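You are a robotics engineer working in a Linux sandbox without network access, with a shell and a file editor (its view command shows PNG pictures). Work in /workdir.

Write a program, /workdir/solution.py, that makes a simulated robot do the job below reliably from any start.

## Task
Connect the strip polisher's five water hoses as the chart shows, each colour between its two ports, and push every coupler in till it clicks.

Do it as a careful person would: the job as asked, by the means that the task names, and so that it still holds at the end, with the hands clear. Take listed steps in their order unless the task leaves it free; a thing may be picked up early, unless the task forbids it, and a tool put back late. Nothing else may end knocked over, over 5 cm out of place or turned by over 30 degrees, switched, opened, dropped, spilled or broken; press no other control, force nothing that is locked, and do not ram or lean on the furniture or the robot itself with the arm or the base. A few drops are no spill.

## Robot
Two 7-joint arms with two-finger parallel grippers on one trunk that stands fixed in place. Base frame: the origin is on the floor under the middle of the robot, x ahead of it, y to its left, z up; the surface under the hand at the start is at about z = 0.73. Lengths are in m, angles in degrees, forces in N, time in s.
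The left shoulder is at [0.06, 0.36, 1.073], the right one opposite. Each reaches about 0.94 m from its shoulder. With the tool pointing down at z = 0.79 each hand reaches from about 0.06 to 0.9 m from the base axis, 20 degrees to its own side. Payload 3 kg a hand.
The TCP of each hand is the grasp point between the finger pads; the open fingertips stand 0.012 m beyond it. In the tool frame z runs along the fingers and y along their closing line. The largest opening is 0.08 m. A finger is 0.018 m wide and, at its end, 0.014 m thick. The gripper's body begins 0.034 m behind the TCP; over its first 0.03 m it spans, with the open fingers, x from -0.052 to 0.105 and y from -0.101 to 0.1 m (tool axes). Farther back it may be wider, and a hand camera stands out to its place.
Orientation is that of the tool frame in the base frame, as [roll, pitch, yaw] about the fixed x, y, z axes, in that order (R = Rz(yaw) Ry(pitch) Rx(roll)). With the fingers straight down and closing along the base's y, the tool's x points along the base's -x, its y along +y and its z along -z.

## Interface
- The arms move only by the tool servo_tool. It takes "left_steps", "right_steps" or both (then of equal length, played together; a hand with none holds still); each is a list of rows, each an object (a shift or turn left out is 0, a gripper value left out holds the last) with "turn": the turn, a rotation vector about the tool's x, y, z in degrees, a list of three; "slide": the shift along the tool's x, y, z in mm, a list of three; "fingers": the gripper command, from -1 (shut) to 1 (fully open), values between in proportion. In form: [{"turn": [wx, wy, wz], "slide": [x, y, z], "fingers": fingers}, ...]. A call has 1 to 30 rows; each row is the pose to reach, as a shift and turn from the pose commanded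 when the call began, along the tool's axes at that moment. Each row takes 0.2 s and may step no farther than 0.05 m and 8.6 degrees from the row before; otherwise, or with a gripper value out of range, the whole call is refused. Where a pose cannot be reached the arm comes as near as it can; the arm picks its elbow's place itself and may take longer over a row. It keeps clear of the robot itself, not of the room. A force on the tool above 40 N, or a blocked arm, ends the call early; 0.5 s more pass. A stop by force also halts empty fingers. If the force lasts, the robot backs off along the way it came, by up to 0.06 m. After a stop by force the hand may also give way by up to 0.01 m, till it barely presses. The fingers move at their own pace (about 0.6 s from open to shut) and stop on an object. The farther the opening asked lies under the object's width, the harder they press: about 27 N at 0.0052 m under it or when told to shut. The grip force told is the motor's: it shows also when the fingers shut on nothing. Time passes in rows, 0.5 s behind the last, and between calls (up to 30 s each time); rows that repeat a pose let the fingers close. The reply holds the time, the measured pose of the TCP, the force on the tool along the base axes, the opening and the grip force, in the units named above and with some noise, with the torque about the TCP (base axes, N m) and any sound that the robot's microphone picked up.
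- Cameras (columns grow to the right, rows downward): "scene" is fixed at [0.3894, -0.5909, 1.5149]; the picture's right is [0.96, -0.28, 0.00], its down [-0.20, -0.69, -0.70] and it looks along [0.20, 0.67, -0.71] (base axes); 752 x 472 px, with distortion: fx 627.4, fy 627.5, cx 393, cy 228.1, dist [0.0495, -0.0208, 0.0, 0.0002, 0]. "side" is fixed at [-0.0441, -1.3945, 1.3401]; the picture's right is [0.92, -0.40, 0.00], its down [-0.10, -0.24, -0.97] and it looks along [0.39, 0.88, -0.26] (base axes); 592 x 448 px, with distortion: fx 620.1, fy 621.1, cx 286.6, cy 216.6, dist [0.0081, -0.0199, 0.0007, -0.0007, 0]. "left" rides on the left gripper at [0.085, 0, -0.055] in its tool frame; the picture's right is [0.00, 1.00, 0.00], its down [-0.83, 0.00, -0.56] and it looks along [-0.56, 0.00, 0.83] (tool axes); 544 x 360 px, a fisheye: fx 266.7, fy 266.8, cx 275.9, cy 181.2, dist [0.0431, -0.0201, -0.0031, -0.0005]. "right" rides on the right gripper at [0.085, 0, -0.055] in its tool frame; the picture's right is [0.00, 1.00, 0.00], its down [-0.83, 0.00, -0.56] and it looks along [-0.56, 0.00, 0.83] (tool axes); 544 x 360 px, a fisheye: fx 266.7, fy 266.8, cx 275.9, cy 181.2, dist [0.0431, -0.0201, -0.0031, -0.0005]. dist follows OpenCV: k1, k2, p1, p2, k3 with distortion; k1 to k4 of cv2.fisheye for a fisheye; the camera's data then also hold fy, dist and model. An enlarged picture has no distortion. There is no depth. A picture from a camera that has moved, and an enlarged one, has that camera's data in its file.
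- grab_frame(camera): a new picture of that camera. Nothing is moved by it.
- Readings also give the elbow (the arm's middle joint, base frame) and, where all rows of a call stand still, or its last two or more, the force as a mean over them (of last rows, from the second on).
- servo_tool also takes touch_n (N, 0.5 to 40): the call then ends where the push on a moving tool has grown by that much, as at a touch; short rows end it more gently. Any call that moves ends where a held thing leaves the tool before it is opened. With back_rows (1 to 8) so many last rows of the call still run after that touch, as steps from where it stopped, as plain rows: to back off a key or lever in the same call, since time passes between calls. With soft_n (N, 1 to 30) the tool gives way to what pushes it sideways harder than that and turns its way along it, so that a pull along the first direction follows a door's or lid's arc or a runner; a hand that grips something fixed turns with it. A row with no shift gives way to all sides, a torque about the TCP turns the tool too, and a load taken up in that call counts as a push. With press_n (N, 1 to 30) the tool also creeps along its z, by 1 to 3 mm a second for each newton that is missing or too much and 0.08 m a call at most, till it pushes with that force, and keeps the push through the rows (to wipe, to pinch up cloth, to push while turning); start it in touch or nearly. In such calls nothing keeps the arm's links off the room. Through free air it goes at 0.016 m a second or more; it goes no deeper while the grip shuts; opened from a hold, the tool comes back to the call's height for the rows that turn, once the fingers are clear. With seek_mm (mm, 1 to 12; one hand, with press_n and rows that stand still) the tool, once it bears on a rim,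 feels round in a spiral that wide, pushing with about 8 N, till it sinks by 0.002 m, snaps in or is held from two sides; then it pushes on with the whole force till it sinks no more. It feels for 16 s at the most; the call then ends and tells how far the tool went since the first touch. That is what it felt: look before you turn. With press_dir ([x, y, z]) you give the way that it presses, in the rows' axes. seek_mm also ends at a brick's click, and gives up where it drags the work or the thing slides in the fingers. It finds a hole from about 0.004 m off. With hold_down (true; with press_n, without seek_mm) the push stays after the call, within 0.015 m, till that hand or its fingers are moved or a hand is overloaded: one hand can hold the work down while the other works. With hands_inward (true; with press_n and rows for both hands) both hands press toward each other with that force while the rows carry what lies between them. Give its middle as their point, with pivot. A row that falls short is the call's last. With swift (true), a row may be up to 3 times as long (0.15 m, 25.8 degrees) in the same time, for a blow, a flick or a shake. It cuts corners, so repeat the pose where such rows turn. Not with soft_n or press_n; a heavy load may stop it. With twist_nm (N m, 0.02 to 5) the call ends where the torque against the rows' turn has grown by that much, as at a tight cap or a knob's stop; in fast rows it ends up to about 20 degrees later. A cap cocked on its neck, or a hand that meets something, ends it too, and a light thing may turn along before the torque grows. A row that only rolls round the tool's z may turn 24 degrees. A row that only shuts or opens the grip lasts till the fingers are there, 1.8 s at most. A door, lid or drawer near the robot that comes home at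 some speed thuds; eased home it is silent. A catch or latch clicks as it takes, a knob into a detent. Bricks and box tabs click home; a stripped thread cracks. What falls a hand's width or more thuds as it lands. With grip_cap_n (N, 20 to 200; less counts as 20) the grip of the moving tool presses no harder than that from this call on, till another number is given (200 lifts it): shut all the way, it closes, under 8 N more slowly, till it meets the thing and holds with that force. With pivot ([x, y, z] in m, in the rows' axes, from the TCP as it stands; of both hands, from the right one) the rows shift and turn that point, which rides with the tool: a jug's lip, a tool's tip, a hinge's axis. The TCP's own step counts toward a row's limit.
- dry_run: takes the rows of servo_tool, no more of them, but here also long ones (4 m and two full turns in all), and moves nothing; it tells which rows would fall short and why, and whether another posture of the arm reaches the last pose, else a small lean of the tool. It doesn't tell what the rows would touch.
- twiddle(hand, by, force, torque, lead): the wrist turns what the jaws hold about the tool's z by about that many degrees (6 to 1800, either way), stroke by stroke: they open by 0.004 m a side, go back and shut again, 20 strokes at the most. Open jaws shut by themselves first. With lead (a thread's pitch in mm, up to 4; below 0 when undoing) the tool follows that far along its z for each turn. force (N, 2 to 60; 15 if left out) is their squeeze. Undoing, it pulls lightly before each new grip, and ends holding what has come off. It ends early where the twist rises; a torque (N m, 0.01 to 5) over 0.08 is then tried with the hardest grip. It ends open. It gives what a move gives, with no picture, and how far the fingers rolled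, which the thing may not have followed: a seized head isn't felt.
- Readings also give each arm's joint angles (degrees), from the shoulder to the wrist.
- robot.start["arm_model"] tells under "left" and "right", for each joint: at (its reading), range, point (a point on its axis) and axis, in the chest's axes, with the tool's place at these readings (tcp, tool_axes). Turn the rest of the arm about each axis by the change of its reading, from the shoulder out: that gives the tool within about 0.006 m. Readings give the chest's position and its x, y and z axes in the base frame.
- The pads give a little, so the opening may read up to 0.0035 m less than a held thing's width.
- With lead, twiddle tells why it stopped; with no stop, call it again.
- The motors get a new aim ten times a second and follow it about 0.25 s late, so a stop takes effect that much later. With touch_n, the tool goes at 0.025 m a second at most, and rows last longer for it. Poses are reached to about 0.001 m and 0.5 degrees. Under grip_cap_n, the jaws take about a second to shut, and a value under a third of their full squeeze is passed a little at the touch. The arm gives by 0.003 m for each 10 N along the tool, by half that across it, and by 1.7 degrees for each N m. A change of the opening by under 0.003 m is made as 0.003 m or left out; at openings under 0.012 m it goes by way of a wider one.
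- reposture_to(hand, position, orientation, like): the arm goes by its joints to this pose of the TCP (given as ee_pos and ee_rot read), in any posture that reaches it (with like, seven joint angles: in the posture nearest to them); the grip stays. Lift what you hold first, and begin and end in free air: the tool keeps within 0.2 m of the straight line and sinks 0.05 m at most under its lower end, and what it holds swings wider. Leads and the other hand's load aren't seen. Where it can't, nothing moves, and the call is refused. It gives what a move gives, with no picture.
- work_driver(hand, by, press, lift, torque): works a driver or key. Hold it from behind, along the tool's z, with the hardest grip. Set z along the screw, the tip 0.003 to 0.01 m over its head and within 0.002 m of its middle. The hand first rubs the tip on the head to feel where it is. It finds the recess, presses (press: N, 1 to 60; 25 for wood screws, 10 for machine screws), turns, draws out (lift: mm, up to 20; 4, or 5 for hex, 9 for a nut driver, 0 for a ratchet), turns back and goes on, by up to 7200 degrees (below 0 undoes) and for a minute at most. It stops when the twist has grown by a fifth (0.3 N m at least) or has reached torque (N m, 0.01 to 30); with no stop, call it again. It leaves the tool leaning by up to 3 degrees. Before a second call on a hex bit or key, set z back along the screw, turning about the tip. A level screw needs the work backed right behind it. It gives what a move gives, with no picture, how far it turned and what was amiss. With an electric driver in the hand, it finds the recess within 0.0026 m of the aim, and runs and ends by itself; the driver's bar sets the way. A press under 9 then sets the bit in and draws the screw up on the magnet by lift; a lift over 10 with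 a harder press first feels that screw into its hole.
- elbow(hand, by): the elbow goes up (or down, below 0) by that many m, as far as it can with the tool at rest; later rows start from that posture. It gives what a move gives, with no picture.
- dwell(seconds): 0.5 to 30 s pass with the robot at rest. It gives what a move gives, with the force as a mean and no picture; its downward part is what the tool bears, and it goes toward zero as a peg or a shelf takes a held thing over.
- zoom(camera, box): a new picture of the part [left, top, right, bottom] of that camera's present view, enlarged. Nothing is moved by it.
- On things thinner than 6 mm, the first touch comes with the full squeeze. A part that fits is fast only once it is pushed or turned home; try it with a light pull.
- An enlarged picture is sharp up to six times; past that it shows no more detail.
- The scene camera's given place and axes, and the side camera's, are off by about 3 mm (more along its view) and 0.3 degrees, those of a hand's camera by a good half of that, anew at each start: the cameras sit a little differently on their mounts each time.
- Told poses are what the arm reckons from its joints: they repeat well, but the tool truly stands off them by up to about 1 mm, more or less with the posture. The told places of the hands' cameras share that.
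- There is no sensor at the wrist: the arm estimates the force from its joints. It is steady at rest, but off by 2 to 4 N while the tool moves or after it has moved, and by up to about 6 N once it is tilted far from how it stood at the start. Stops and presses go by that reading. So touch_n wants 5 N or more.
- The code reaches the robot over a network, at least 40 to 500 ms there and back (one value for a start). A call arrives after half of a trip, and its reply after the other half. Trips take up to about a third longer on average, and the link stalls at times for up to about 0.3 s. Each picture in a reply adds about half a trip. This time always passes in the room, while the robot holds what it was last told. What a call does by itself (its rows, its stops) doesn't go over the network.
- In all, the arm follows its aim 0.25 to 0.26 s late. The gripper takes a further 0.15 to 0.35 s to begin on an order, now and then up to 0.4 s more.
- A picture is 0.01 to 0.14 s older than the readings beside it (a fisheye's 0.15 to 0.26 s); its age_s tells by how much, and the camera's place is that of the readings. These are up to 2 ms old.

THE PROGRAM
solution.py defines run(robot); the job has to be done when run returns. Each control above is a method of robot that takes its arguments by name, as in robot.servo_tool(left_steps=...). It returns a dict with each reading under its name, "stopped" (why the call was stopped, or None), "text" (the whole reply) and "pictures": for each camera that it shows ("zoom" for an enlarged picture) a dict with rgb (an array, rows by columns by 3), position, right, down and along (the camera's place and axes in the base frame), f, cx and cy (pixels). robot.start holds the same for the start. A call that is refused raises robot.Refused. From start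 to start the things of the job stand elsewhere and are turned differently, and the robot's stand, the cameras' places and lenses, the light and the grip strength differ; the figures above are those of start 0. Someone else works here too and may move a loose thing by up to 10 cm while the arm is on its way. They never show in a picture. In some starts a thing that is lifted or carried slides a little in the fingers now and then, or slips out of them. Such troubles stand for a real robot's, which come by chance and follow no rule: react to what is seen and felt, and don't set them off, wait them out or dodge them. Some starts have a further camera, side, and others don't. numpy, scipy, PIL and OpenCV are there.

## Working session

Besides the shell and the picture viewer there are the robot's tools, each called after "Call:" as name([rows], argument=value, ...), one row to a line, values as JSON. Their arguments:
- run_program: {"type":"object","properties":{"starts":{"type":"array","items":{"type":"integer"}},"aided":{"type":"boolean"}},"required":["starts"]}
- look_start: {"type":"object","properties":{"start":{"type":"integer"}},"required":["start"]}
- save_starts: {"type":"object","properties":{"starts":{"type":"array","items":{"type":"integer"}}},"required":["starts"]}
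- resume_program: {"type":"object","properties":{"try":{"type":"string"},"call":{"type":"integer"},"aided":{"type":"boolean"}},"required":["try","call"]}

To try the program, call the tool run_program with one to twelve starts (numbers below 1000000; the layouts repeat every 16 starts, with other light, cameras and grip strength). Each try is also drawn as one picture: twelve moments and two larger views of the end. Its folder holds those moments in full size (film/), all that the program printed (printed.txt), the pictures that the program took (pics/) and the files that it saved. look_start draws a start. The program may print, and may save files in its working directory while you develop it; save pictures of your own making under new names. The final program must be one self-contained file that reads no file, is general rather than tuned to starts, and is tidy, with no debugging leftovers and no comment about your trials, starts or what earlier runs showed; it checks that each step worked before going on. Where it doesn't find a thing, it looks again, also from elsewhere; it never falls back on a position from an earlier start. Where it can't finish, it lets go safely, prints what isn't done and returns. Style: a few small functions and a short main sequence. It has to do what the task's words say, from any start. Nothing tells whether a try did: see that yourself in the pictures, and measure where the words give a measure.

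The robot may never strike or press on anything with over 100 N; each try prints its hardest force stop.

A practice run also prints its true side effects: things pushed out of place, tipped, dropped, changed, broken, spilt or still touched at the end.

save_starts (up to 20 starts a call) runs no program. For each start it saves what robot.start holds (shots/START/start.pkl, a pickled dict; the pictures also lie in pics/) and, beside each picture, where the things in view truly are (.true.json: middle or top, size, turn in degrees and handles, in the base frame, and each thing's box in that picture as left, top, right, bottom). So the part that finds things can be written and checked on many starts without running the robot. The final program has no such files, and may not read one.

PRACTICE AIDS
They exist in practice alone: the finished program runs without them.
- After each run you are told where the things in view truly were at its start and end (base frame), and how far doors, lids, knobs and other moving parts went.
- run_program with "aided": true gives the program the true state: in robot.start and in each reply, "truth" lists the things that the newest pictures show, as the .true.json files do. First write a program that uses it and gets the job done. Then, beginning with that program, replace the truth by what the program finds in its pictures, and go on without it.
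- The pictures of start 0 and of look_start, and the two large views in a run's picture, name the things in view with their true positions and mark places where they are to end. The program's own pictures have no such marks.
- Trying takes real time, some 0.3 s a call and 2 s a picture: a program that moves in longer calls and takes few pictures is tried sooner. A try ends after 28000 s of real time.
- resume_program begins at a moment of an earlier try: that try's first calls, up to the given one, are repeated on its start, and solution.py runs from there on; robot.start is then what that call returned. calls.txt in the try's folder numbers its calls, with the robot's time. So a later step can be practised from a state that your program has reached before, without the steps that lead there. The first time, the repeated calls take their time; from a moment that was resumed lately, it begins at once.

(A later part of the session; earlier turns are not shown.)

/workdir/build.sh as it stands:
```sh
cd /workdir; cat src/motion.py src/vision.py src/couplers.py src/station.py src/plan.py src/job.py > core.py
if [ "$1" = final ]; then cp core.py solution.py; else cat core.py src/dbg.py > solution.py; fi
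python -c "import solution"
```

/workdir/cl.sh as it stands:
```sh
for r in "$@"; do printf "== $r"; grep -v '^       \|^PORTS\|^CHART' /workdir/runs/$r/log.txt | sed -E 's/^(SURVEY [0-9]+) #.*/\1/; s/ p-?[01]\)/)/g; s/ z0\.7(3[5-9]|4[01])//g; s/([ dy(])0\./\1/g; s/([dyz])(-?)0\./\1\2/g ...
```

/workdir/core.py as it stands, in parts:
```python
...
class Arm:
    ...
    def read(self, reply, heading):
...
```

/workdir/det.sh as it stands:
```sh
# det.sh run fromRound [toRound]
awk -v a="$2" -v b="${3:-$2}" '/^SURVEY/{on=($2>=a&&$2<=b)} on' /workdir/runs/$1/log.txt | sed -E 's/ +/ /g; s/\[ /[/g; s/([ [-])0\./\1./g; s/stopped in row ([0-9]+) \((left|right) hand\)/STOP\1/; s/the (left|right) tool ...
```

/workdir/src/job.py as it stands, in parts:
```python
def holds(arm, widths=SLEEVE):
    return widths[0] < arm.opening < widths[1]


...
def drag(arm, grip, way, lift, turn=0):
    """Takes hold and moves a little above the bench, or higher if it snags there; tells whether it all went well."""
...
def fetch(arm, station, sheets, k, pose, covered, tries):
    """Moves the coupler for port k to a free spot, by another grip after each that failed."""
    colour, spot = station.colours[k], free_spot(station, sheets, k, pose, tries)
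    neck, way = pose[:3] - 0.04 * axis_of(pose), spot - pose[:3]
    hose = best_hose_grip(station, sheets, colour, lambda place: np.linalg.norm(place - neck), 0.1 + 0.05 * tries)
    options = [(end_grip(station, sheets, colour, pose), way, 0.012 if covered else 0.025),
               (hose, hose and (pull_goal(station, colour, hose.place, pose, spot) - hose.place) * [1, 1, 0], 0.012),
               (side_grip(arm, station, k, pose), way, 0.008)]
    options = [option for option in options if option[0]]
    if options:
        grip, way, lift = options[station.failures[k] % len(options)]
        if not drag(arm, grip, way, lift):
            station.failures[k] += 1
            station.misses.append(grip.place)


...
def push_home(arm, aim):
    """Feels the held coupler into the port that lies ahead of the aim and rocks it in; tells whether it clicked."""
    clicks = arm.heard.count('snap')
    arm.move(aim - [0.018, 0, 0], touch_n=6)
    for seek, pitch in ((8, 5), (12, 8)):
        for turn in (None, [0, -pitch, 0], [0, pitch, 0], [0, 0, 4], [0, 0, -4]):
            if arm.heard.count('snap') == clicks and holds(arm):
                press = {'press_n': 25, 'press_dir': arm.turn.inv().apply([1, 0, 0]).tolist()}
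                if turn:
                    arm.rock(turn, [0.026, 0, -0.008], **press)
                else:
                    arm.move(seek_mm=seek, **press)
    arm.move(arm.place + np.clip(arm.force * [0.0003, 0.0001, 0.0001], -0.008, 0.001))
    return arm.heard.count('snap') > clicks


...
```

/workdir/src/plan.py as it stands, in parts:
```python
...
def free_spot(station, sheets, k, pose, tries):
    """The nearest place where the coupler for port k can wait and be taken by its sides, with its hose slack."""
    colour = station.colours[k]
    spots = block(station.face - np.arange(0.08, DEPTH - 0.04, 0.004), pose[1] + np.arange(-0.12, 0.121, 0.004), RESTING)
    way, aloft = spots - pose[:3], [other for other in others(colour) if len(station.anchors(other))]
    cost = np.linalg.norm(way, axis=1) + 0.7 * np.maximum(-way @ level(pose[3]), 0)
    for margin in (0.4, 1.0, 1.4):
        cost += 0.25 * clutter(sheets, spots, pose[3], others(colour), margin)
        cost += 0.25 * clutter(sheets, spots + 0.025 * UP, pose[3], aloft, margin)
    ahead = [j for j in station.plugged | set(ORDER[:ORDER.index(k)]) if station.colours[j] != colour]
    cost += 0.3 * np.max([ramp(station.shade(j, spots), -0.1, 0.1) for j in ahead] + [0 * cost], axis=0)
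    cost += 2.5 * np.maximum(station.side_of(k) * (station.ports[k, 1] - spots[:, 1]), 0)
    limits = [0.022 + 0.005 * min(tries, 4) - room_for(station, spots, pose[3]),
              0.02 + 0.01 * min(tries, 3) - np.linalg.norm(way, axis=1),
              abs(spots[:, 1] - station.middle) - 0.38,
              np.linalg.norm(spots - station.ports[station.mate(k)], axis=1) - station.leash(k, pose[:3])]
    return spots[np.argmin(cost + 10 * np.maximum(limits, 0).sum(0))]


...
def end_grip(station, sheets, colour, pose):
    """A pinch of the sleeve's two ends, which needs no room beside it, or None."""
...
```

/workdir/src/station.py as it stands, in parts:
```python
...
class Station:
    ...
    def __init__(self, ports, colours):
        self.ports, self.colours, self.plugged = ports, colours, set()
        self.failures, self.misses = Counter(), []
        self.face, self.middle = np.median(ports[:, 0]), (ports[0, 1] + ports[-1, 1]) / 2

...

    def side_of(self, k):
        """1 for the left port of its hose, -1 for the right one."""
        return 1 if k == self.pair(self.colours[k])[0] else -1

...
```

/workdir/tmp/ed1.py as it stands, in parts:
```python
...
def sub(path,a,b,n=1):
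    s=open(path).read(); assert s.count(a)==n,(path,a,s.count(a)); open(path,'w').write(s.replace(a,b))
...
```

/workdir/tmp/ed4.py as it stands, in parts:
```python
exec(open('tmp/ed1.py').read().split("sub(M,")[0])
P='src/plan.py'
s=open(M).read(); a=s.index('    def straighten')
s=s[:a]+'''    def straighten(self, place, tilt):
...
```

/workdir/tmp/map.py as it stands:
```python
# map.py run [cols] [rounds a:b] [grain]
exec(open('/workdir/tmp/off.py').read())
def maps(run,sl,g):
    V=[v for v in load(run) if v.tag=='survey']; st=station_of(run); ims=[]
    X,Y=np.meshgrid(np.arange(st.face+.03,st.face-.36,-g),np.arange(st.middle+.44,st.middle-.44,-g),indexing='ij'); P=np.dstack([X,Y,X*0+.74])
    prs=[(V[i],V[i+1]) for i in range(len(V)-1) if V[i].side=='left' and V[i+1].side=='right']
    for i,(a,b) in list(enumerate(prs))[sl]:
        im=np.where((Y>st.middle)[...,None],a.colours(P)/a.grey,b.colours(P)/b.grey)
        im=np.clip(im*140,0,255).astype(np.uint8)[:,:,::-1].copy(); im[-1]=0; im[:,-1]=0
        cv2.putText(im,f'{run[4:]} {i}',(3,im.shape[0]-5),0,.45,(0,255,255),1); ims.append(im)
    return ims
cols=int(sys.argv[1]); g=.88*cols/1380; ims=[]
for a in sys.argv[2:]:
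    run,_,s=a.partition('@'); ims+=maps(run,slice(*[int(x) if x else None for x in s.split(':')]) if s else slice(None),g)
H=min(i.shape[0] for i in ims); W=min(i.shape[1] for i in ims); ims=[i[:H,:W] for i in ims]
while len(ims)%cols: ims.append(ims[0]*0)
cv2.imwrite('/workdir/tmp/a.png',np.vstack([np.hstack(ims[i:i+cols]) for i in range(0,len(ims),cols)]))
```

```bash
cd /workdir && grep PORTS -A1 runs/024_start55/log.txt; sh det.sh 024_start55 18 19 230 | grep -v '^ r ' | head -50; ls runs/024_start55; tail -c 1500 runs/024_start55/printed.txt
```

```text
PORTS (np.float64(0.7773), array([ 0.454,  0.386,  0.296,  0.252,  0.208,  0.165,  0.068,  0.005, -0.08 , -0.165]), array([0.781, 0.781, 0.781, 0.781, 0.781, 0.781, 0.771, 0.781, 0.781, 0.781]))
       l #19 41.1 [0.617 0.145 1.15 ] [180. -32.] err [ 2.2  0.3 -1. ] 0.2 0.4 F [ 0.3 -0.5  0.3] w 0.0799 q [-24 -10  45 125  -9  33  29] 
SURVEY 18 #540 t1285.1 plugged [1, 2, 3, 4, 5, 6, 7, 8, 9] 0bla(d0.169 y0.504 z0.738 h62 p0)
 l #542 1293.4 [.569 .525 .91 ] [180. 10.] err [.8 -. -.8] -.3 .2 F [-.4 2.4 -.4] w .0244 q [-6 16 -12 122 0 52 -18] stops so far: 1, the hardest at 46 N
 l #544 1295.9 [.649 .483 .91 ] [180. 10.] err [-.3 -.1 -.2] .2 -.3 F [-.4 2.4 .4] w .0244 q [-3 25 -9 107 2 58 -13] stops so far: 1, the hardest at 46 N
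 I l black (d0.170 y0.503 z0.740 h57 p5) r48 
 l #546 1301.6 [.601 .493 .91 ] [57. 40.] err [-.1 .1 1. ] -.2 .1 F [1.7 .8 -.6] w .0244 q [0 12 -13 134 -82 25 -61] stops so far: 1, the hardest at 46 N
 l #547 1303.4 [.601 .493 .797] [56. 40.] err [.1 -.4 -.7] .3 .0 F [-.3 .6 -1.4] w .0244 q [0 29 -13 126 -100 22 -38] stops so far: 1, the hardest at 46 N
 l #548 1304.7 [.602 .495 .769] [57. 40.] err [-.6 1. .1] .1 -.2 F [.2 .9 -2.1] w .0244 q [0 34 -13 124 -102 22 -35] stops so far: 1, the hardest at 46 N
 l #549 1308.2 [.604 .497 .744] [57. 40.] err [.2 -.8 .8] -.4 -.2 F [.3 1.1 1. ] w .0244 q [0 37 -12 121 -106 22 -31] touch_n stops so far: 1, the hardest at 46 N
 l #550 1309.1 [.604 .496 .746] [56. 40.] err [. .1 -.7] .1 .0 F [1.2 1.1 -1.1] w .0244 q [0 37 -12 121 -106 22 -31] stops so far: 1, the hardest at 46 N
 l #551 1310.7 [.604 .496 .745] [56. 40.] err [. .1 . ] .0 .0 F [1.2 1. -1.5] w .0155 q [0 37 -12 121 -106 22 -31] stops so far: 1, the hardest at 46 N
 S5
 l #552 1313.8 [.609 .492 .8 ] [56. 40.] err [-.3 .1 -.6] .0 .0 F [-.7 .5 -1.6] w .0155 q [0 29 -13 125 -98 22 -41] touch_n stops so far: 1, the hardest at 46 N
 l #553 1316.9 [.652 .454 .81 ] [50. 35.] err [-.6 .2 .7] .4 .2 F [-1.3 2.6 -2.1] w .0155 q [-1 31 -9 121 -85 18 -57] touch_n stops so far: 1, the hardest at 46 N
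 l #554 1319.7 [.702 .454 .81 ] [. 35.] err [.7 -.5 -.7] -.4 -.1 F [.2 -.3 .1] w .0155 q [-23 44 8 97 -138 -9 -59] touch_n stops so far: 1, the hardest at 46 N
 l #555 1321.8 [.727 .454 .786] [. 35.] err [-.4 .4 .8] .1 .1 F [.2 -.8 -1.2] w .0155 q [-19 49 3 90 -135 -10 -60] touch_n stops so far: 1, the hardest at 46 N
 l #556 1323.6 [.759 .454 .786] [. 35.] err [-16.4 .6 -.3] .1 .0 F [.2 .4 -.2] w .0155 q [-14 52 -2 84 -132 -14 -59] touch_n STOP1: the force on the tool changed by as much as was asked; the c stops so far: 1, the hardest at 46 N
 l #557 1329.7 [.743 .454 .786] [. 35.] err [6.3 -.2 -2. ] -.1 -2.2 F [1. -.2 -1.6] w .0155 q [-7 55 -12 79 -129 -20 -55] seek_mm press_n STOP1: it sank and bears again, or is held from two sides; the comm went: [.0063, .0002, -.0
 rock [0, -5, 0] [.7507 .4543 .7836] [-26.5 . 2.2] .0155 None
 rock [0, 5, 0] [.7566 .4545 .7846] [-18.3 -1.2 5. ] .0155 None
 rock [0, 0, 4] [.7585 .4544 .7849] [-20.8 -1.9 5.5] .0155 None
 l #561 1337.3 [.752 .454 .785] [-. 32.] err [6.2 .2 -.7] .2 .4 F [-1.8 -.5 1.9] w .0155 q [-5 58 -15 74 -130 -23 -52] stops so far: 1, the hardest at 46 N
 PUSH True -19 n4
 l #562 1338.7 [.758 .454 .785] [. 33.] err [.3 .2 -.3] .1 .4 F [1.5 -.8 -.4] w .0264 q [-5 57 -14 75 -130 -22 -52] stops so far: 1, the hardest at 46 N
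 l #563 1342.3 [.745 .455 .835] [. 33.] err [.1 -.5 -1.6] -.1 -.1 F [1.6 -.9 -.5] w .0264 q [-4 50 -16 81 -131 -24 -52] touch_n stops so far: 1, the hardest at 46 N
 l #564 1346.3 [.745 .454 .91 ] [. 33.] err [.4 -.5 .2] .0 .1 F [.8 . .6] w .07 q [3 45 -25 80 -134 -32 -45] touch_n stops so far: 1, the hardest at 46 N
 l #565 1347.9 [.607 .454 .93 ] [. 33.] err [-.4 . .5] .1 .0 F [.7 -.2 -1.1] w .07 q [-13 18 -8 120 -130 -17 -65] stops so far: 1, the hardest at 46 N
 l #569 1356.8 [.767 .454 .931] [180. 10.] err [-.6 -.1 .5] -.2 .0 F [-.8 -.9 .2] w .0241 q [-4 44 -4 71 2 74 -9] stops so far: 1, the hardest at 46 N
 l #571 1359.0 [.767 .386 .931] [180. 10.] err [-.1 .1 -.1] .2 .0 F [-.8 .9 -.4] w .0241 q [0 43 -3 73 2 74 -3] stops so far: 1, the hardest at 46 N
 l #573 1361.5 [.767 .296 .931] [180. 10.] err [. -.2 -.3] .2 .0 F [1.1 .3 .1] w .0241 q [6 44 -2 72 2 74 4] stops so far: 1, the hardest at 46 N
 l #575 1363.7 [.767 .252 .931] [180. 10.] err [.3 . -.1] -.2 .0 F [.4 1.6 -.7] w .0241 q [9 45 -1 70 2 75 7] stops so far: 1, the hardest at 46 N
 l #577 1366.0 [.767 .208 .931] [180. 10.] err [-.2 .1 -.3] -.2 .1 F [1.1 2.1 -.6] w .0241 q [12 47 0 67 2 76 11] stops so far: 1, the hardest at 46 N
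 l #579 1368.3 [.767 .165 .931] [180. 10.] err [.2 -.1 .3] -.1 -.2 F [.4 2.8 .7] w .0241 q [14 50 1 62 2 78 14] stops so far: 1, the hardest at 46 N
 l #581 1370.7 [.741 .068 .919] [180. .] err [-.3 .5 -.7] .2 .1 F [.3 1.2 -.6] w .0241 q [23 44 1 76 -1 61 24] stops so far: 1, the hardest at 46 N
 l #583 1372.7 [.657 .069 .96 ] [180. .] err [.4 -.1 -.1] .0 -.1 F [1.1 2.1 -.1] w .0241 q [25 26 2 98 -1 55 27] stops so far: 1, the hardest at 46 N
 SEAT out []
END 1391.4 [0, 1, 2, 3, 4, 5, 6, 7, 8, 9]
calls.txt
film
film.png
log.txt
pics
printed.txt
solution.py
views.pkl
END 1391.4 10
```

```bash
cd /workdir && cat tmp/off.py; grep -h 'PUSH' runs/02[1-4]_*/log.txt | awk '{print $2, $NF}' | sort | uniq -c | sort -k1nr
```

```text
import pickle,glob,json,sys,re
exec(open('/workdir/core.py').read())
np.set_printoptions(precision=4,suppress=True,linewidth=200)
def load(run):
    out=[]
    with open('/workdir/runs/'+run+'/views.pkl','rb') as f:
        while True:
            try: d=pickle.load(f)
            except EOFError: return out
            v=View.__new__(View); v.__dict__.update(d); v.correct(d['mount']); out.append(v)
def station_of(run):
    t=open('/workdir/runs/'+run+'/log.txt').read(); l=t[t.index('PORTS'):t.index('CHART')].split('\n       ')[0]
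    n=[float(x) for x in re.findall(r'-?\d+\.\d*',l.replace('float64',''))][:21]
    return Station(np.c_[[n[0]]*10,n[1:11],n[11:21]],'black blue blue red yellow green black green red yellow'.split())
    151 True n1
     45 True n2
      3 False n10
      3 True n3
      2 True n4
      1 True n7
```

```bash
cd /workdir && sh cl.sh 024_start63; for r in runs/02[234]_*; do echo $(basename $r) $(grep -c '^SURVEY' $r/log.txt) $(grep '^END' $r/log.txt | cut -c1-12); done | paste - - - -
```

```text
== 024_start63
0 ASIDE blk d164 y-014 h278 E D 52,-12
1 ASIDE yel d040 y-103 h275 r-60 E D 84,-12
2 red d079 y002 h271 r-22 E D 41,-32
3 red d117 y-030 h269 S13 OK2
4 yel d124 y-120 h273 S8 OK1
5 ASIDE red d134 y398 h89 E D 78,-28
6 ASIDE yel d129 y334 h80 E D 15,-32
7 ASIDE blk d068 y503 h75 r-26 E D 48,16
8 blue d031 y427 h89 r-70 E D 105,24
9 blue d134 y450 z745 h95 p2 S5 OK1
10 blue d164 y213 h268 COV57 S no blue d163 y219 h267 COV62 E D -35,-12
11 blue d164 y220 h267 COV60 E D -32,-8
12 blue d165 y221 h267 COV61 E D -33,-24
13 blue d165 y221 h266 COV60 S no blue d165 y220 h268 COV60 E D 75,80
14 yel NONE atd213 y257 h108 s0.76 
15 yel NONE atd214 y259 h108 s0.75 HAUL yel Hd141 y-000 h110 D -27,3
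16 yel d232 y318 h109 S15 OK1
17 blue d282 y307 h220 p-3 COV207 E no Dfail -38,36
18 red d271 y347 h131 COV193 S6 OK1
19 blue d124 y213 h279 r-0 COV117 E no Dfail 80,64
20 grn d226 y-119 h259 S7 OK1
21 grn d151 y335 h86 r6 COV38 S12 PUSH ok -14 n1
22
23 blk d207 y009 h235 p-4 S5 OK3
24 blue d120 y208 z734 h291 p-29 s0.93 r-6 COV136 E no Dfail 84,64
25 blk d107 y602 h90 r6 S10 OK2
26 blue d122 y207 h280 r-3 COV123 E no Dfail 86,68
27 blue d117 y211 h285 s1.04 r0 COV139 E no Dfail 91,72
28 blue d116 y211 h286 s1.04 r-2 COV151 E SNAG d129 y221 z765 SNAG d134 y223 z785 CAUGHT CAUGHT CAUGHT CAUGHT POP 1511.6 Dfail 92,72 THUD 1513.0 SEAT out [5]
29 grn d166 y281 z742 h71 p10 COV39 E D 70,-68
30 grn d240 y213 z742 h88 p10 S5 OK3
31 blue d234 y258 h242 S8 OK1 SEAT out [] END 1756.9 [0, 1, 2, 3, 4, 5, 6, 7, 8, 9]
022_start33 18 END 1088.8 [	022_start34 17 END 1066.0 [	022_start36 17 END 991.2 [0	022_start37 21 END 1311.5 [
022_start41 17 END 960.8 [0	022_start44 60 END 2073.3 [	023_start44 0 END 941.5 No	024_start48 16 END 972.7 [0
024_start51 17 END 1042.7 [	024_start54 16 END 970.9 [0	024_start55 19 END 1391.4 [	024_start58 15 END 927.8 [0
024_start60 17 END 1024.8 [	024_start62 14 END 929.6 [0	024_start63 32 END 1756.9 [	
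```

```bash
cd /workdir && cat > tmp/push.py <<'E'
import glob,re,numpy as np
rows=[]
for f in sorted(glob.glob('runs/02[0-4]_*/log.txt')):
    L=open(f).read().split('\n')
    for i,l in enumerate(L):
        if 'PUSH' in l and l.startswith('  PUSH'):
            j=i-1
            seq=[]
            while 'seek_mm' in L[j] or 'rock' in L[j] or j==i-1: seq.append(L[j]); j-=1
            first=L[j]
            g=np.array([float(x) for x in re.findall(r'-?\d+\.\d*',first[first.index('['):first.index(']')])])
            e=np.array([float(x) for x in re.findall(r'-?\d+\.\d*',first[first.index('err'):].split(']')[0])])
            last=L[i-1]
            ge=np.array([float(x) for x in re.findall(r'-?\d+\.\d*',last[last.index('['):last.index(']')])])
            rows.append((f[5:-8],l.split()[1],l.split()[-1],g[1],e[0],(ge-g)[1]*1000,(ge-g)[2]*1000))
import collections
for n in ('n1','n2','n3','n4','n7','n10'):
    R=np.array([r[4:] for r in rows if r[2]==n])
    print(n,len(R),'first touch',np.percentile(R[:,0],[0,10,50,90,100]).round(1),'dy',np.percentile(R[:,1],[0,10,50,90,100]).round(1),'dz',np.percentile(R[:,2],[0,10,50,90,100]).round(1))
for r in rows:
    if r[2] not in('n1','n2'): print(r)
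E
python tmp/push.py
```

```text
Traceback (most recent call last):
  File "/workdir/tmp/push.py", line 11, in <module>
    g=np.array([float(x) for x in re.findall(r'-?\d+\.\d*',first[first.index('['):first.index(']')])])
                                                                 ~~~~~~~~~~~^^^^^
ValueError: substring not found
```

```bash
cd /workdir && cat > tmp/push.py <<'E'
import glob,re,numpy as np,sys
rows=[]
def vec(s): return np.array([float(x) for x in re.findall(r'-?\d+\.\d*',s[s.index('['):].split(']')[0])])
for f in sorted(glob.glob(sys.argv[1])):
    L=[l for l in open(f).read().split('\n') if not l.startswith(('  SHORT','  FORCE','  POP','  THUD'))]
    for i,l in enumerate(L):
        if l.startswith('  PUSH'):
            j=i-2
            while 'touch_n' not in L[j]: j-=1
            first=L[j]; g=vec(first); e=vec(first[first.index('err'):]); ge=vec(L[i-1])
            rows.append((f[5:-8],l.split()[1],l.split()[-1],g[1],e[0],round((ge-g)[1]*1000),round((ge-g)[2]*1000)))
for n in ('n1','n2','n3','n4','n7','n10'):
    R=np.array([r[4:] for r in rows if r[2]==n])
    if len(R): print(n,len(R),'first touch',np.percentile(R[:,0],[0,10,50,90,100]).round(1),'dy',np.percentile(R[:,1],[0,10,50,90,100]).round(1),'dz',np.percentile(R[:,2],[0,10,50,90,100]).round(1))
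for r in rows:
    if r[2] not in('n1','n2'): print(*r)
E
python tmp/push.py 'runs/02[0-4]_*/log.txt'; python tmp/map.py 2 024_start63@8:14:1
```

```text
n1 197 first touch [-17.7 -15.9 -13.9 -10.9  -6.3] dy [-3. -1.  0.  1.  3.] dz [-3. -1.  0.  2.  3.]
n2 56 first touch [-16.8 -15.  -11.4  -9.9  -7.3] dy [-3. -1.  0.  1.  1.] dz [-3. -2.  0.  1.  2.]
n3 3 first touch [-15.2 -15.2 -15.  -12.8 -12.3] dy [0.  0.  0.  0.8 1. ] dz [-2.  -1.8 -1.  -0.2  0. ]
n4 2 first touch [-16.4 -16.  -14.4 -12.8 -12.4] dy [0. 0. 0. 0. 0.] dz [-1.  -0.8  0.   0.8  1. ]
n7 1 first touch [-15.5 -15.5 -15.5 -15.5 -15.5] dy [1. 1. 1. 1. 1.] dz [0. 0. 0. 0. 0.]
n10 3 first touch [-15.9 -15.6 -14.6  -9.6  -8.3] dy [-1.  -0.8  0.   6.4  8. ] dz [-20.  -15.4   3.    5.4   6. ]
020_start11 True n6 -0.08 -11.9 0 3
020_start20 True n8 0.251 -10.3 0 2
021_start8 False n10 0.296 -8.3 -1 6
022_start36 True n7 0.005 -15.5 1 0
024_start51 True n4 0.487 -12.4 0 1
024_start55 True n3 0.068 -12.3 0 -2
024_start55 False n10 0.454 -15.9 0 -20
024_start55 False n10 0.454 -14.6 8 3
024_start55 True n4 0.454 -16.4 0 -1
024_start63 True n3 0.119 -15.2 0 -1
024_start63 True n3 0.215 -15.0 1 0
```

View /workdir/tmp/a.png

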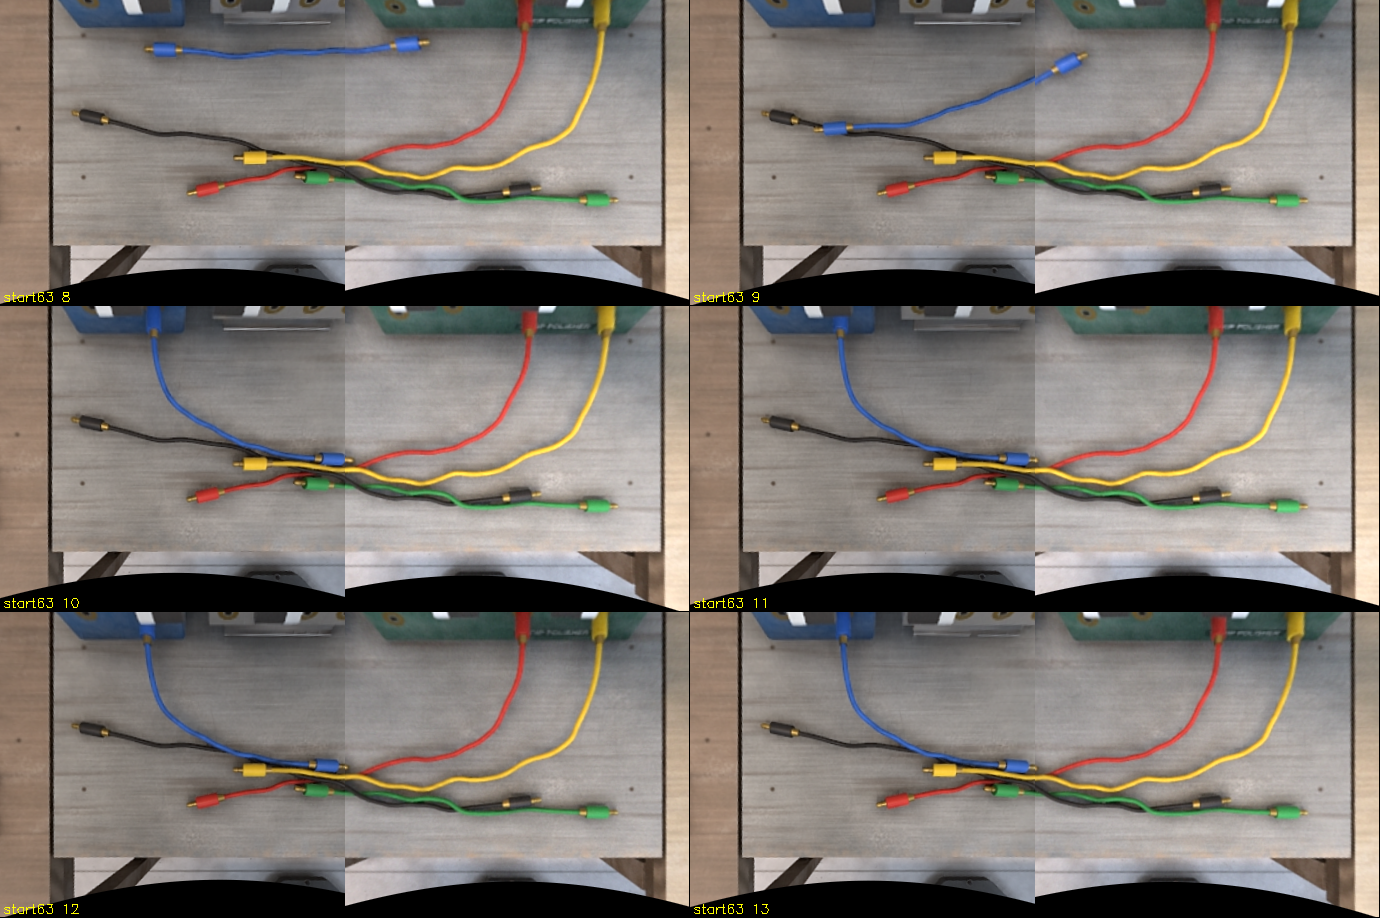

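```bash
cd /workdir && cat > tmp/spring.py <<'E'
import glob,re,sys,numpy as np
col='black blue blue red yellow green black green red yellow'.split()
for f in sorted(glob.glob(sys.argv[1])):
    L=[l for l in open(f).read().split('\n') if not l.startswith('      ')]
    rounds=[]
    for l in L:
        if l.startswith('SURVEY'):
            pl=eval(re.search(r'plugged (\[.*?\])',l).group(1))
            ends={int(k):(float(d),float(y),float(h)) for k,d,y,h in re.findall(r'(\d)[a-z]{3}\(d(-?[\d.]+) y(-?[\d.]+) z[\d.]+ h(\d+)',l)}
            rounds.append([pl,ends,[]])
        elif rounds: rounds[-1][2].append(l)
    for n,((pl,ends,ls),(pl2,ends2,_)) in enumerate(zip(rounds,rounds[1:])):
        t=' '.join(ls)
        m=re.search(r'I [lr] (\w+) \(d(-?[\d.]+) y(-?[\d.]+)',t); d=re.search(r'  ([EHS])\S*( k\d+)?.*  D (-?\d+),(-?\d+)',t)
        if not(m and d) or 'HAUL' in t: continue
        c=m.group(1); p=np.array([float(m.group(2)),float(m.group(3))])
        ks=[k for k in ends if col[k]==c]
        if not ks: continue
        k=min(ks,key=lambda k:np.linalg.norm(np.array(ends[k][:2])-p))
        mate=[j for j in range(10) if col[j]==c and j!=k][0]
        if mate not in pl: continue
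        got=((np.array(ends2[k][:2])-p)*1000).round().astype(int) if k in ends2 else None
        cov=re.search(r'COV(\d+)',t)
        print(f[5:-8],n,k,c[:3],'A' if 'ASIDE' in t else '-','d%.3f'%p[0],cov and cov.group(0),re.findall(r'  ([EH])\b|  (H)\(',t)[-1:] ,'want',d.group(3),d.group(4),'got',got)
E
python tmp/spring.py 'runs/02[0-4]_*/log.txt' | sed -E "s/\[\('E', ''\)\]/E/; s/\[\('H', ''\)\]/H/; s/ None / /; s/start//" | awk '{print}' | head -100
```

```text
020_28 24 6 bla - d0.142 COV51 [] want 66 20 got [69 29]
020_31 5 3 red A d0.134 COV42 [] want 78 -28 got [ 79 -26]
021_2 17 3 red - d0.227 COV95 [] want 3 -30 got [  4 -29]
021_5 18 4 yel - d0.204 COV114 [] want -52 -32 got [-57 -32]
021_5 22 5 gre A d0.129 COV114 [] want 13 -70 got [ 9 -1]
021_9 11 4 yel - d0.192 [] want -24 -24 got [-25 -23]
022_33 4 3 red A d0.126 E want 82 -32 got [ 82 -29]
022_33 6 4 yel A d0.042 E want 66 -28 got [ 68 -26]
022_33 9 4 yel A d0.120 E want -12 -44 got [ -7 -38]
022_33 16 0 bla - d0.088 E want 40 -40 got [ 39 -32]
022_34 5 3 red A d0.153 E want 55 -20 got [ 54 -19]
022_34 7 4 yel A d0.028 E want 124 -36 got [121 -30]
022_36 4 3 red A d0.143 E want 45 -44 got [ 44 -45]
022_36 5 4 yel A d0.083 E want 33 -36 got [ 33 -34]
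022_36 15 0 bla - d0.121 E want 19 32 got [18 28]
022_37 4 3 red A d0.152 E want 40 -68 got [ 41 -67]
022_37 5 4 yel A d0.106 E want 38 -40 got [ 38 -41]
022_37 10 4 yel - d0.211 COV115 E want -63 -20 got [-63 -17]
022_37 11 4 yel - d0.148 COV112 E want 28 -8 got [37 -3]
022_37 14 3 red - d0.224 COV82 E want 16 -12 got [ 19 -16]
022_37 17 5 gre - d0.122 E want 66 -32 got [ 75 -23]
022_41 4 3 red A d0.135 E want 49 -72 got [ 53 -68]
022_41 5 4 yel A d0.056 COV59 E want 56 -36 got [ 57 -38]
022_44 4 3 red A d0.130 COV86 E want 70 -48 got [ 71 -49]
022_44 6 4 yel A d0.096 E want 20 -32 got [ 20 -35]
022_44 20 3 red - d0.113 COV246 H want 76 -80 got [  30 -100]
022_44 21 3 red - d0.142 COV91 H want 3 -5 got [ 2 -2]
022_44 22 4 yel - d0.150 COV151 H want 24 -15 got [ 22 -18]
022_44 23 3 red - d0.145 COV117 H want 10 -25 got [45 -9]
024_48 4 3 red A d0.114 E want 94 -36 got [ 91 -31]
024_51 4 3 red A d0.146 E want 66 -24 got [ 59 -21]
024_51 5 4 yel A d0.108 E want 44 -40 got [ 44 -39]
024_54 5 3 red A d0.149 E want 35 -60 got [ 36 -61]
024_54 6 4 yel A d0.107 COV77 E want 17 -52 got [ 16 -52]
024_55 5 3 red A d0.147 E want 5 -68 got [  7 -68]
024_55 6 4 yel A d0.080 E want 32 -52 got [ 33 -53]
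024_58 4 3 red A d0.167 E want 13 -56 got [ 11 -58]
024_58 5 4 yel A d0.115 E want 1 -32 got [  1 -35]
024_60 4 3 red A d0.142 COV136 E want 66 -24 got [ 66 -23]
024_60 6 4 yel A d0.096 E want 20 -36 got [ 19 -37]
024_60 15 0 bla - d0.087 E want 53 -20 got [ 50 -16]
024_62 3 3 red A d0.161 E want 55 -24 got [ 61 -27]
024_62 4 4 yel A d0.115 E want 1 -36 got [  1 -37]
024_63 5 3 red A d0.134 E want 78 -28 got [ 76 -26]
024_63 6 4 yel A d0.129 E want 15 -32 got [ 18 -29]
024_63 10 2 blu - d0.164 COV57 E want -35 -12 got [1 5]
024_63 11 2 blu - d0.164 COV60 E want -32 -8 got [ 1 -1]
024_63 12 2 blu - d0.165 COV61 E want -33 -24 got [ 1 -2]
024_63 13 2 blu - d0.165 COV60 E want 75 80 got [114  73]
024_63 29 5 gre - d0.166 COV39 E want 70 -68 got [ 75 -63]
```

```bash
cd /workdir && for r in runs/019_* runs/02[0-4]_*; do sh cl.sh $(basename $r) | grep -E ' blue d' | grep -E 'h(1[5-9][0-9]|2[0-9][0-9]|3[0-9][0-9]) ' | grep -v ASIDE | sed "s/^/$(basename $r | sed 's/start//') /" | cut -c1-110; done
```

```text
019_19 10 blue d202 y283 h251 COV62 HOSE d180 y344 h240 no S14 D 46,52
019_19 11 blue d246 y337 h249 S11 OK1 SHORTl
019_20 8 blue d149 y160 h272 S12 OK1 SHORTl
019_20 23 blue d189 y230 h271 S13 OK1 SHORTl
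019_23 9 blue d137 y157 z745 h279 p-2 S6 OK1 SHORTl
019_26 10 blue d152 y209 h269 S11 OK1 SHORTl
019_28 8 blue d132 y210 h278 S13 PUSH ok -13 n6 SHORTl
019_31 11 blue d139 y203 h275 S12 OK1 SHORTl
020_11 9 blue d158 y159 z744 h272 p-4 S5 OK2
020_13 7 blue d145 y158 h274 S13 OK2
020_20 8 blue d151 y157 h269 S11 OK1
020_28 11 blue d137 y204 h275 S13 OK1
020_31 10 blue d155 y212 h270 p-3 COV40 S10 OK1
020_9 8 blue d031 y284 h51 r-40 ENDS no HOSE d154 y126 h240 D -0,66
020_9 10 blue d197 y101 z742 h230 p-2 S10 OK1
021_1 11 blue d178 y172 h263 S13 OK1
021_2 12 blue d159 y166 h270 S11 OK1
021_28 10 blue d134 y197 h284 S12 OK1
021_5 8 blue d205 y273 h259 S13 PUSH ok -14 n1
021_8 9 blue d197 y186 h257 S13 PUSH False -14 0 6 n10
021_8 10 blue d196 y214 h263 S13 OK1
021_9 7 blue d028 y286 h50 r-41 ENDS no HOSE d056 y255 h200 k20 D 84,75 FORCE#198 CAUGHT THUD 411.1
021_9 10 blue d238 y206 h248 p-2 S13 OK1
022_33 10 blue d124 y154 h278 COV37 S11 OK2
022_34 10 blue d166 y167 h267 COV46 S15 OK1
022_36 8 blue d148 y157 h270 S12 OK2
022_37 8 blue d207 y280 h253 S12 OK1
022_41 6 blue d027 y283 h51 r-43 Hd057 y251 h200 k20 D 88,80
022_41 8 blue d216 y186 h250 S13 PUSH ok -15 n1
022_44 9 blue d155 y209 z745 h269 p-2 S4 OK1
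024_48 7 blue d152 y162 h271 COV36 S12 OK1
024_51 8 blue d209 y284 h257 S10 OK1
024_54 9 blue d226 y195 h250 S12 PUSH ok -24 n1
024_55 9 blue d133 y155 h274 S13 OK2
024_58 8 blue d151 y209 h270 S13 OK1
024_60 9 blue d139 y206 h273 S12 OK1
024_62 7 blue d139 y153 h282 S13 OK2
024_63 10 blue d164 y213 h268 COV57 S no blue d163 y219 h267 COV62 E D -35,-12
024_63 11 blue d164 y220 h267 COV60 E D -32,-8
024_63 12 blue d165 y221 h267 COV61 E D -33,-24
024_63 13 blue d165 y221 h266 COV60 S no blue d165 y220 h268 COV60 E D 75,80
024_63 17 blue d282 y307 h220 p-3 COV207 E no Dfail -38,36
024_63 19 blue d124 y213 h279 r-0 COV117 E no Dfail 80,64
024_63 24 blue d120 y208 z734 h291 p-29 s0.93 r-6 COV136 E no Dfail 84,64
024_63 26 blue d122 y207 h280 r-3 COV123 E no Dfail 86,68
024_63 27 blue d117 y211 h285 s1.04 r0 COV139 E no Dfail 91,72
024_63 28 blue d116 y211 h286 s1.04 r-2 COV151 E SNAG d129 y221 z765 SNAG d134 y223 z785 CAUGHT CAUGHT CAUGHT 
024_63 31 blue d234 y258 h242 S8 OK1 SEAT out [] END 1756.9 [0, 1, 2, 3, 4, 5, 6, 7, 8, 9]
```

```bash
cd /workdir && cp -r src old/src_024 && cat > tmp/ed30.py <<'E'
exec(open('tmp/ed1.py').read().split("M,V,S,J")[0])
S,P,J='src/station.py','src/plan.py','src/job.py'
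sub(S,"self.failures, self.misses = Counter(), []","self.failures, self.misses, self.drags = Counter(), [], {}")
sub(S,'''    def side_of(self, k):''','''    def rebound(self, k, place):
        """The way that the coupler for port k was last dragged, if it has sprung back to this place; else zeros."""
        start, way = self.drags.get(k, (place, np.zeros(3)))
        return way * (np.linalg.norm(place - start) < 0.4 * np.linalg.norm(way))

    def side_of(self, k):''')
sub(P,'''              abs(spots[:, 1] - station.middle) - 0.38,
''','''              abs(spots[:, 1] - station.middle) - 0.38,
              30 * way @ station.rebound(k, pose[:3]),
''')
sub(J,'''    options = [(end_grip(station, sheets, colour, pose), way, 0.012 if covered else 0.025),
''','''    lift = 0.05 if station.rebound(k, pose[:3]).any() else 0.012 if covered else 0.025
    options = [(end_grip(station, sheets, colour, pose), way, lift),
''')
sub(J,'''        if not drag(arm, grip, way, lift):
            station.failures[k] += 1
''','''        if drag(arm, grip, way, lift):
            station.drags[k] = pose[:3], way
        else:
            station.failures[k] += 1
''')
sub(J,'''            if arm.heard.count('snap') == clicks and holds(arm):
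''','''            if arm.heard.count('snap') == clicks and holds(arm) and np.linalg.norm((arm.place - aim)[1:]) < 0.0065:
''')
E
python tmp/ed30.py && sh build.sh && echo ok
```

```text
ok
```

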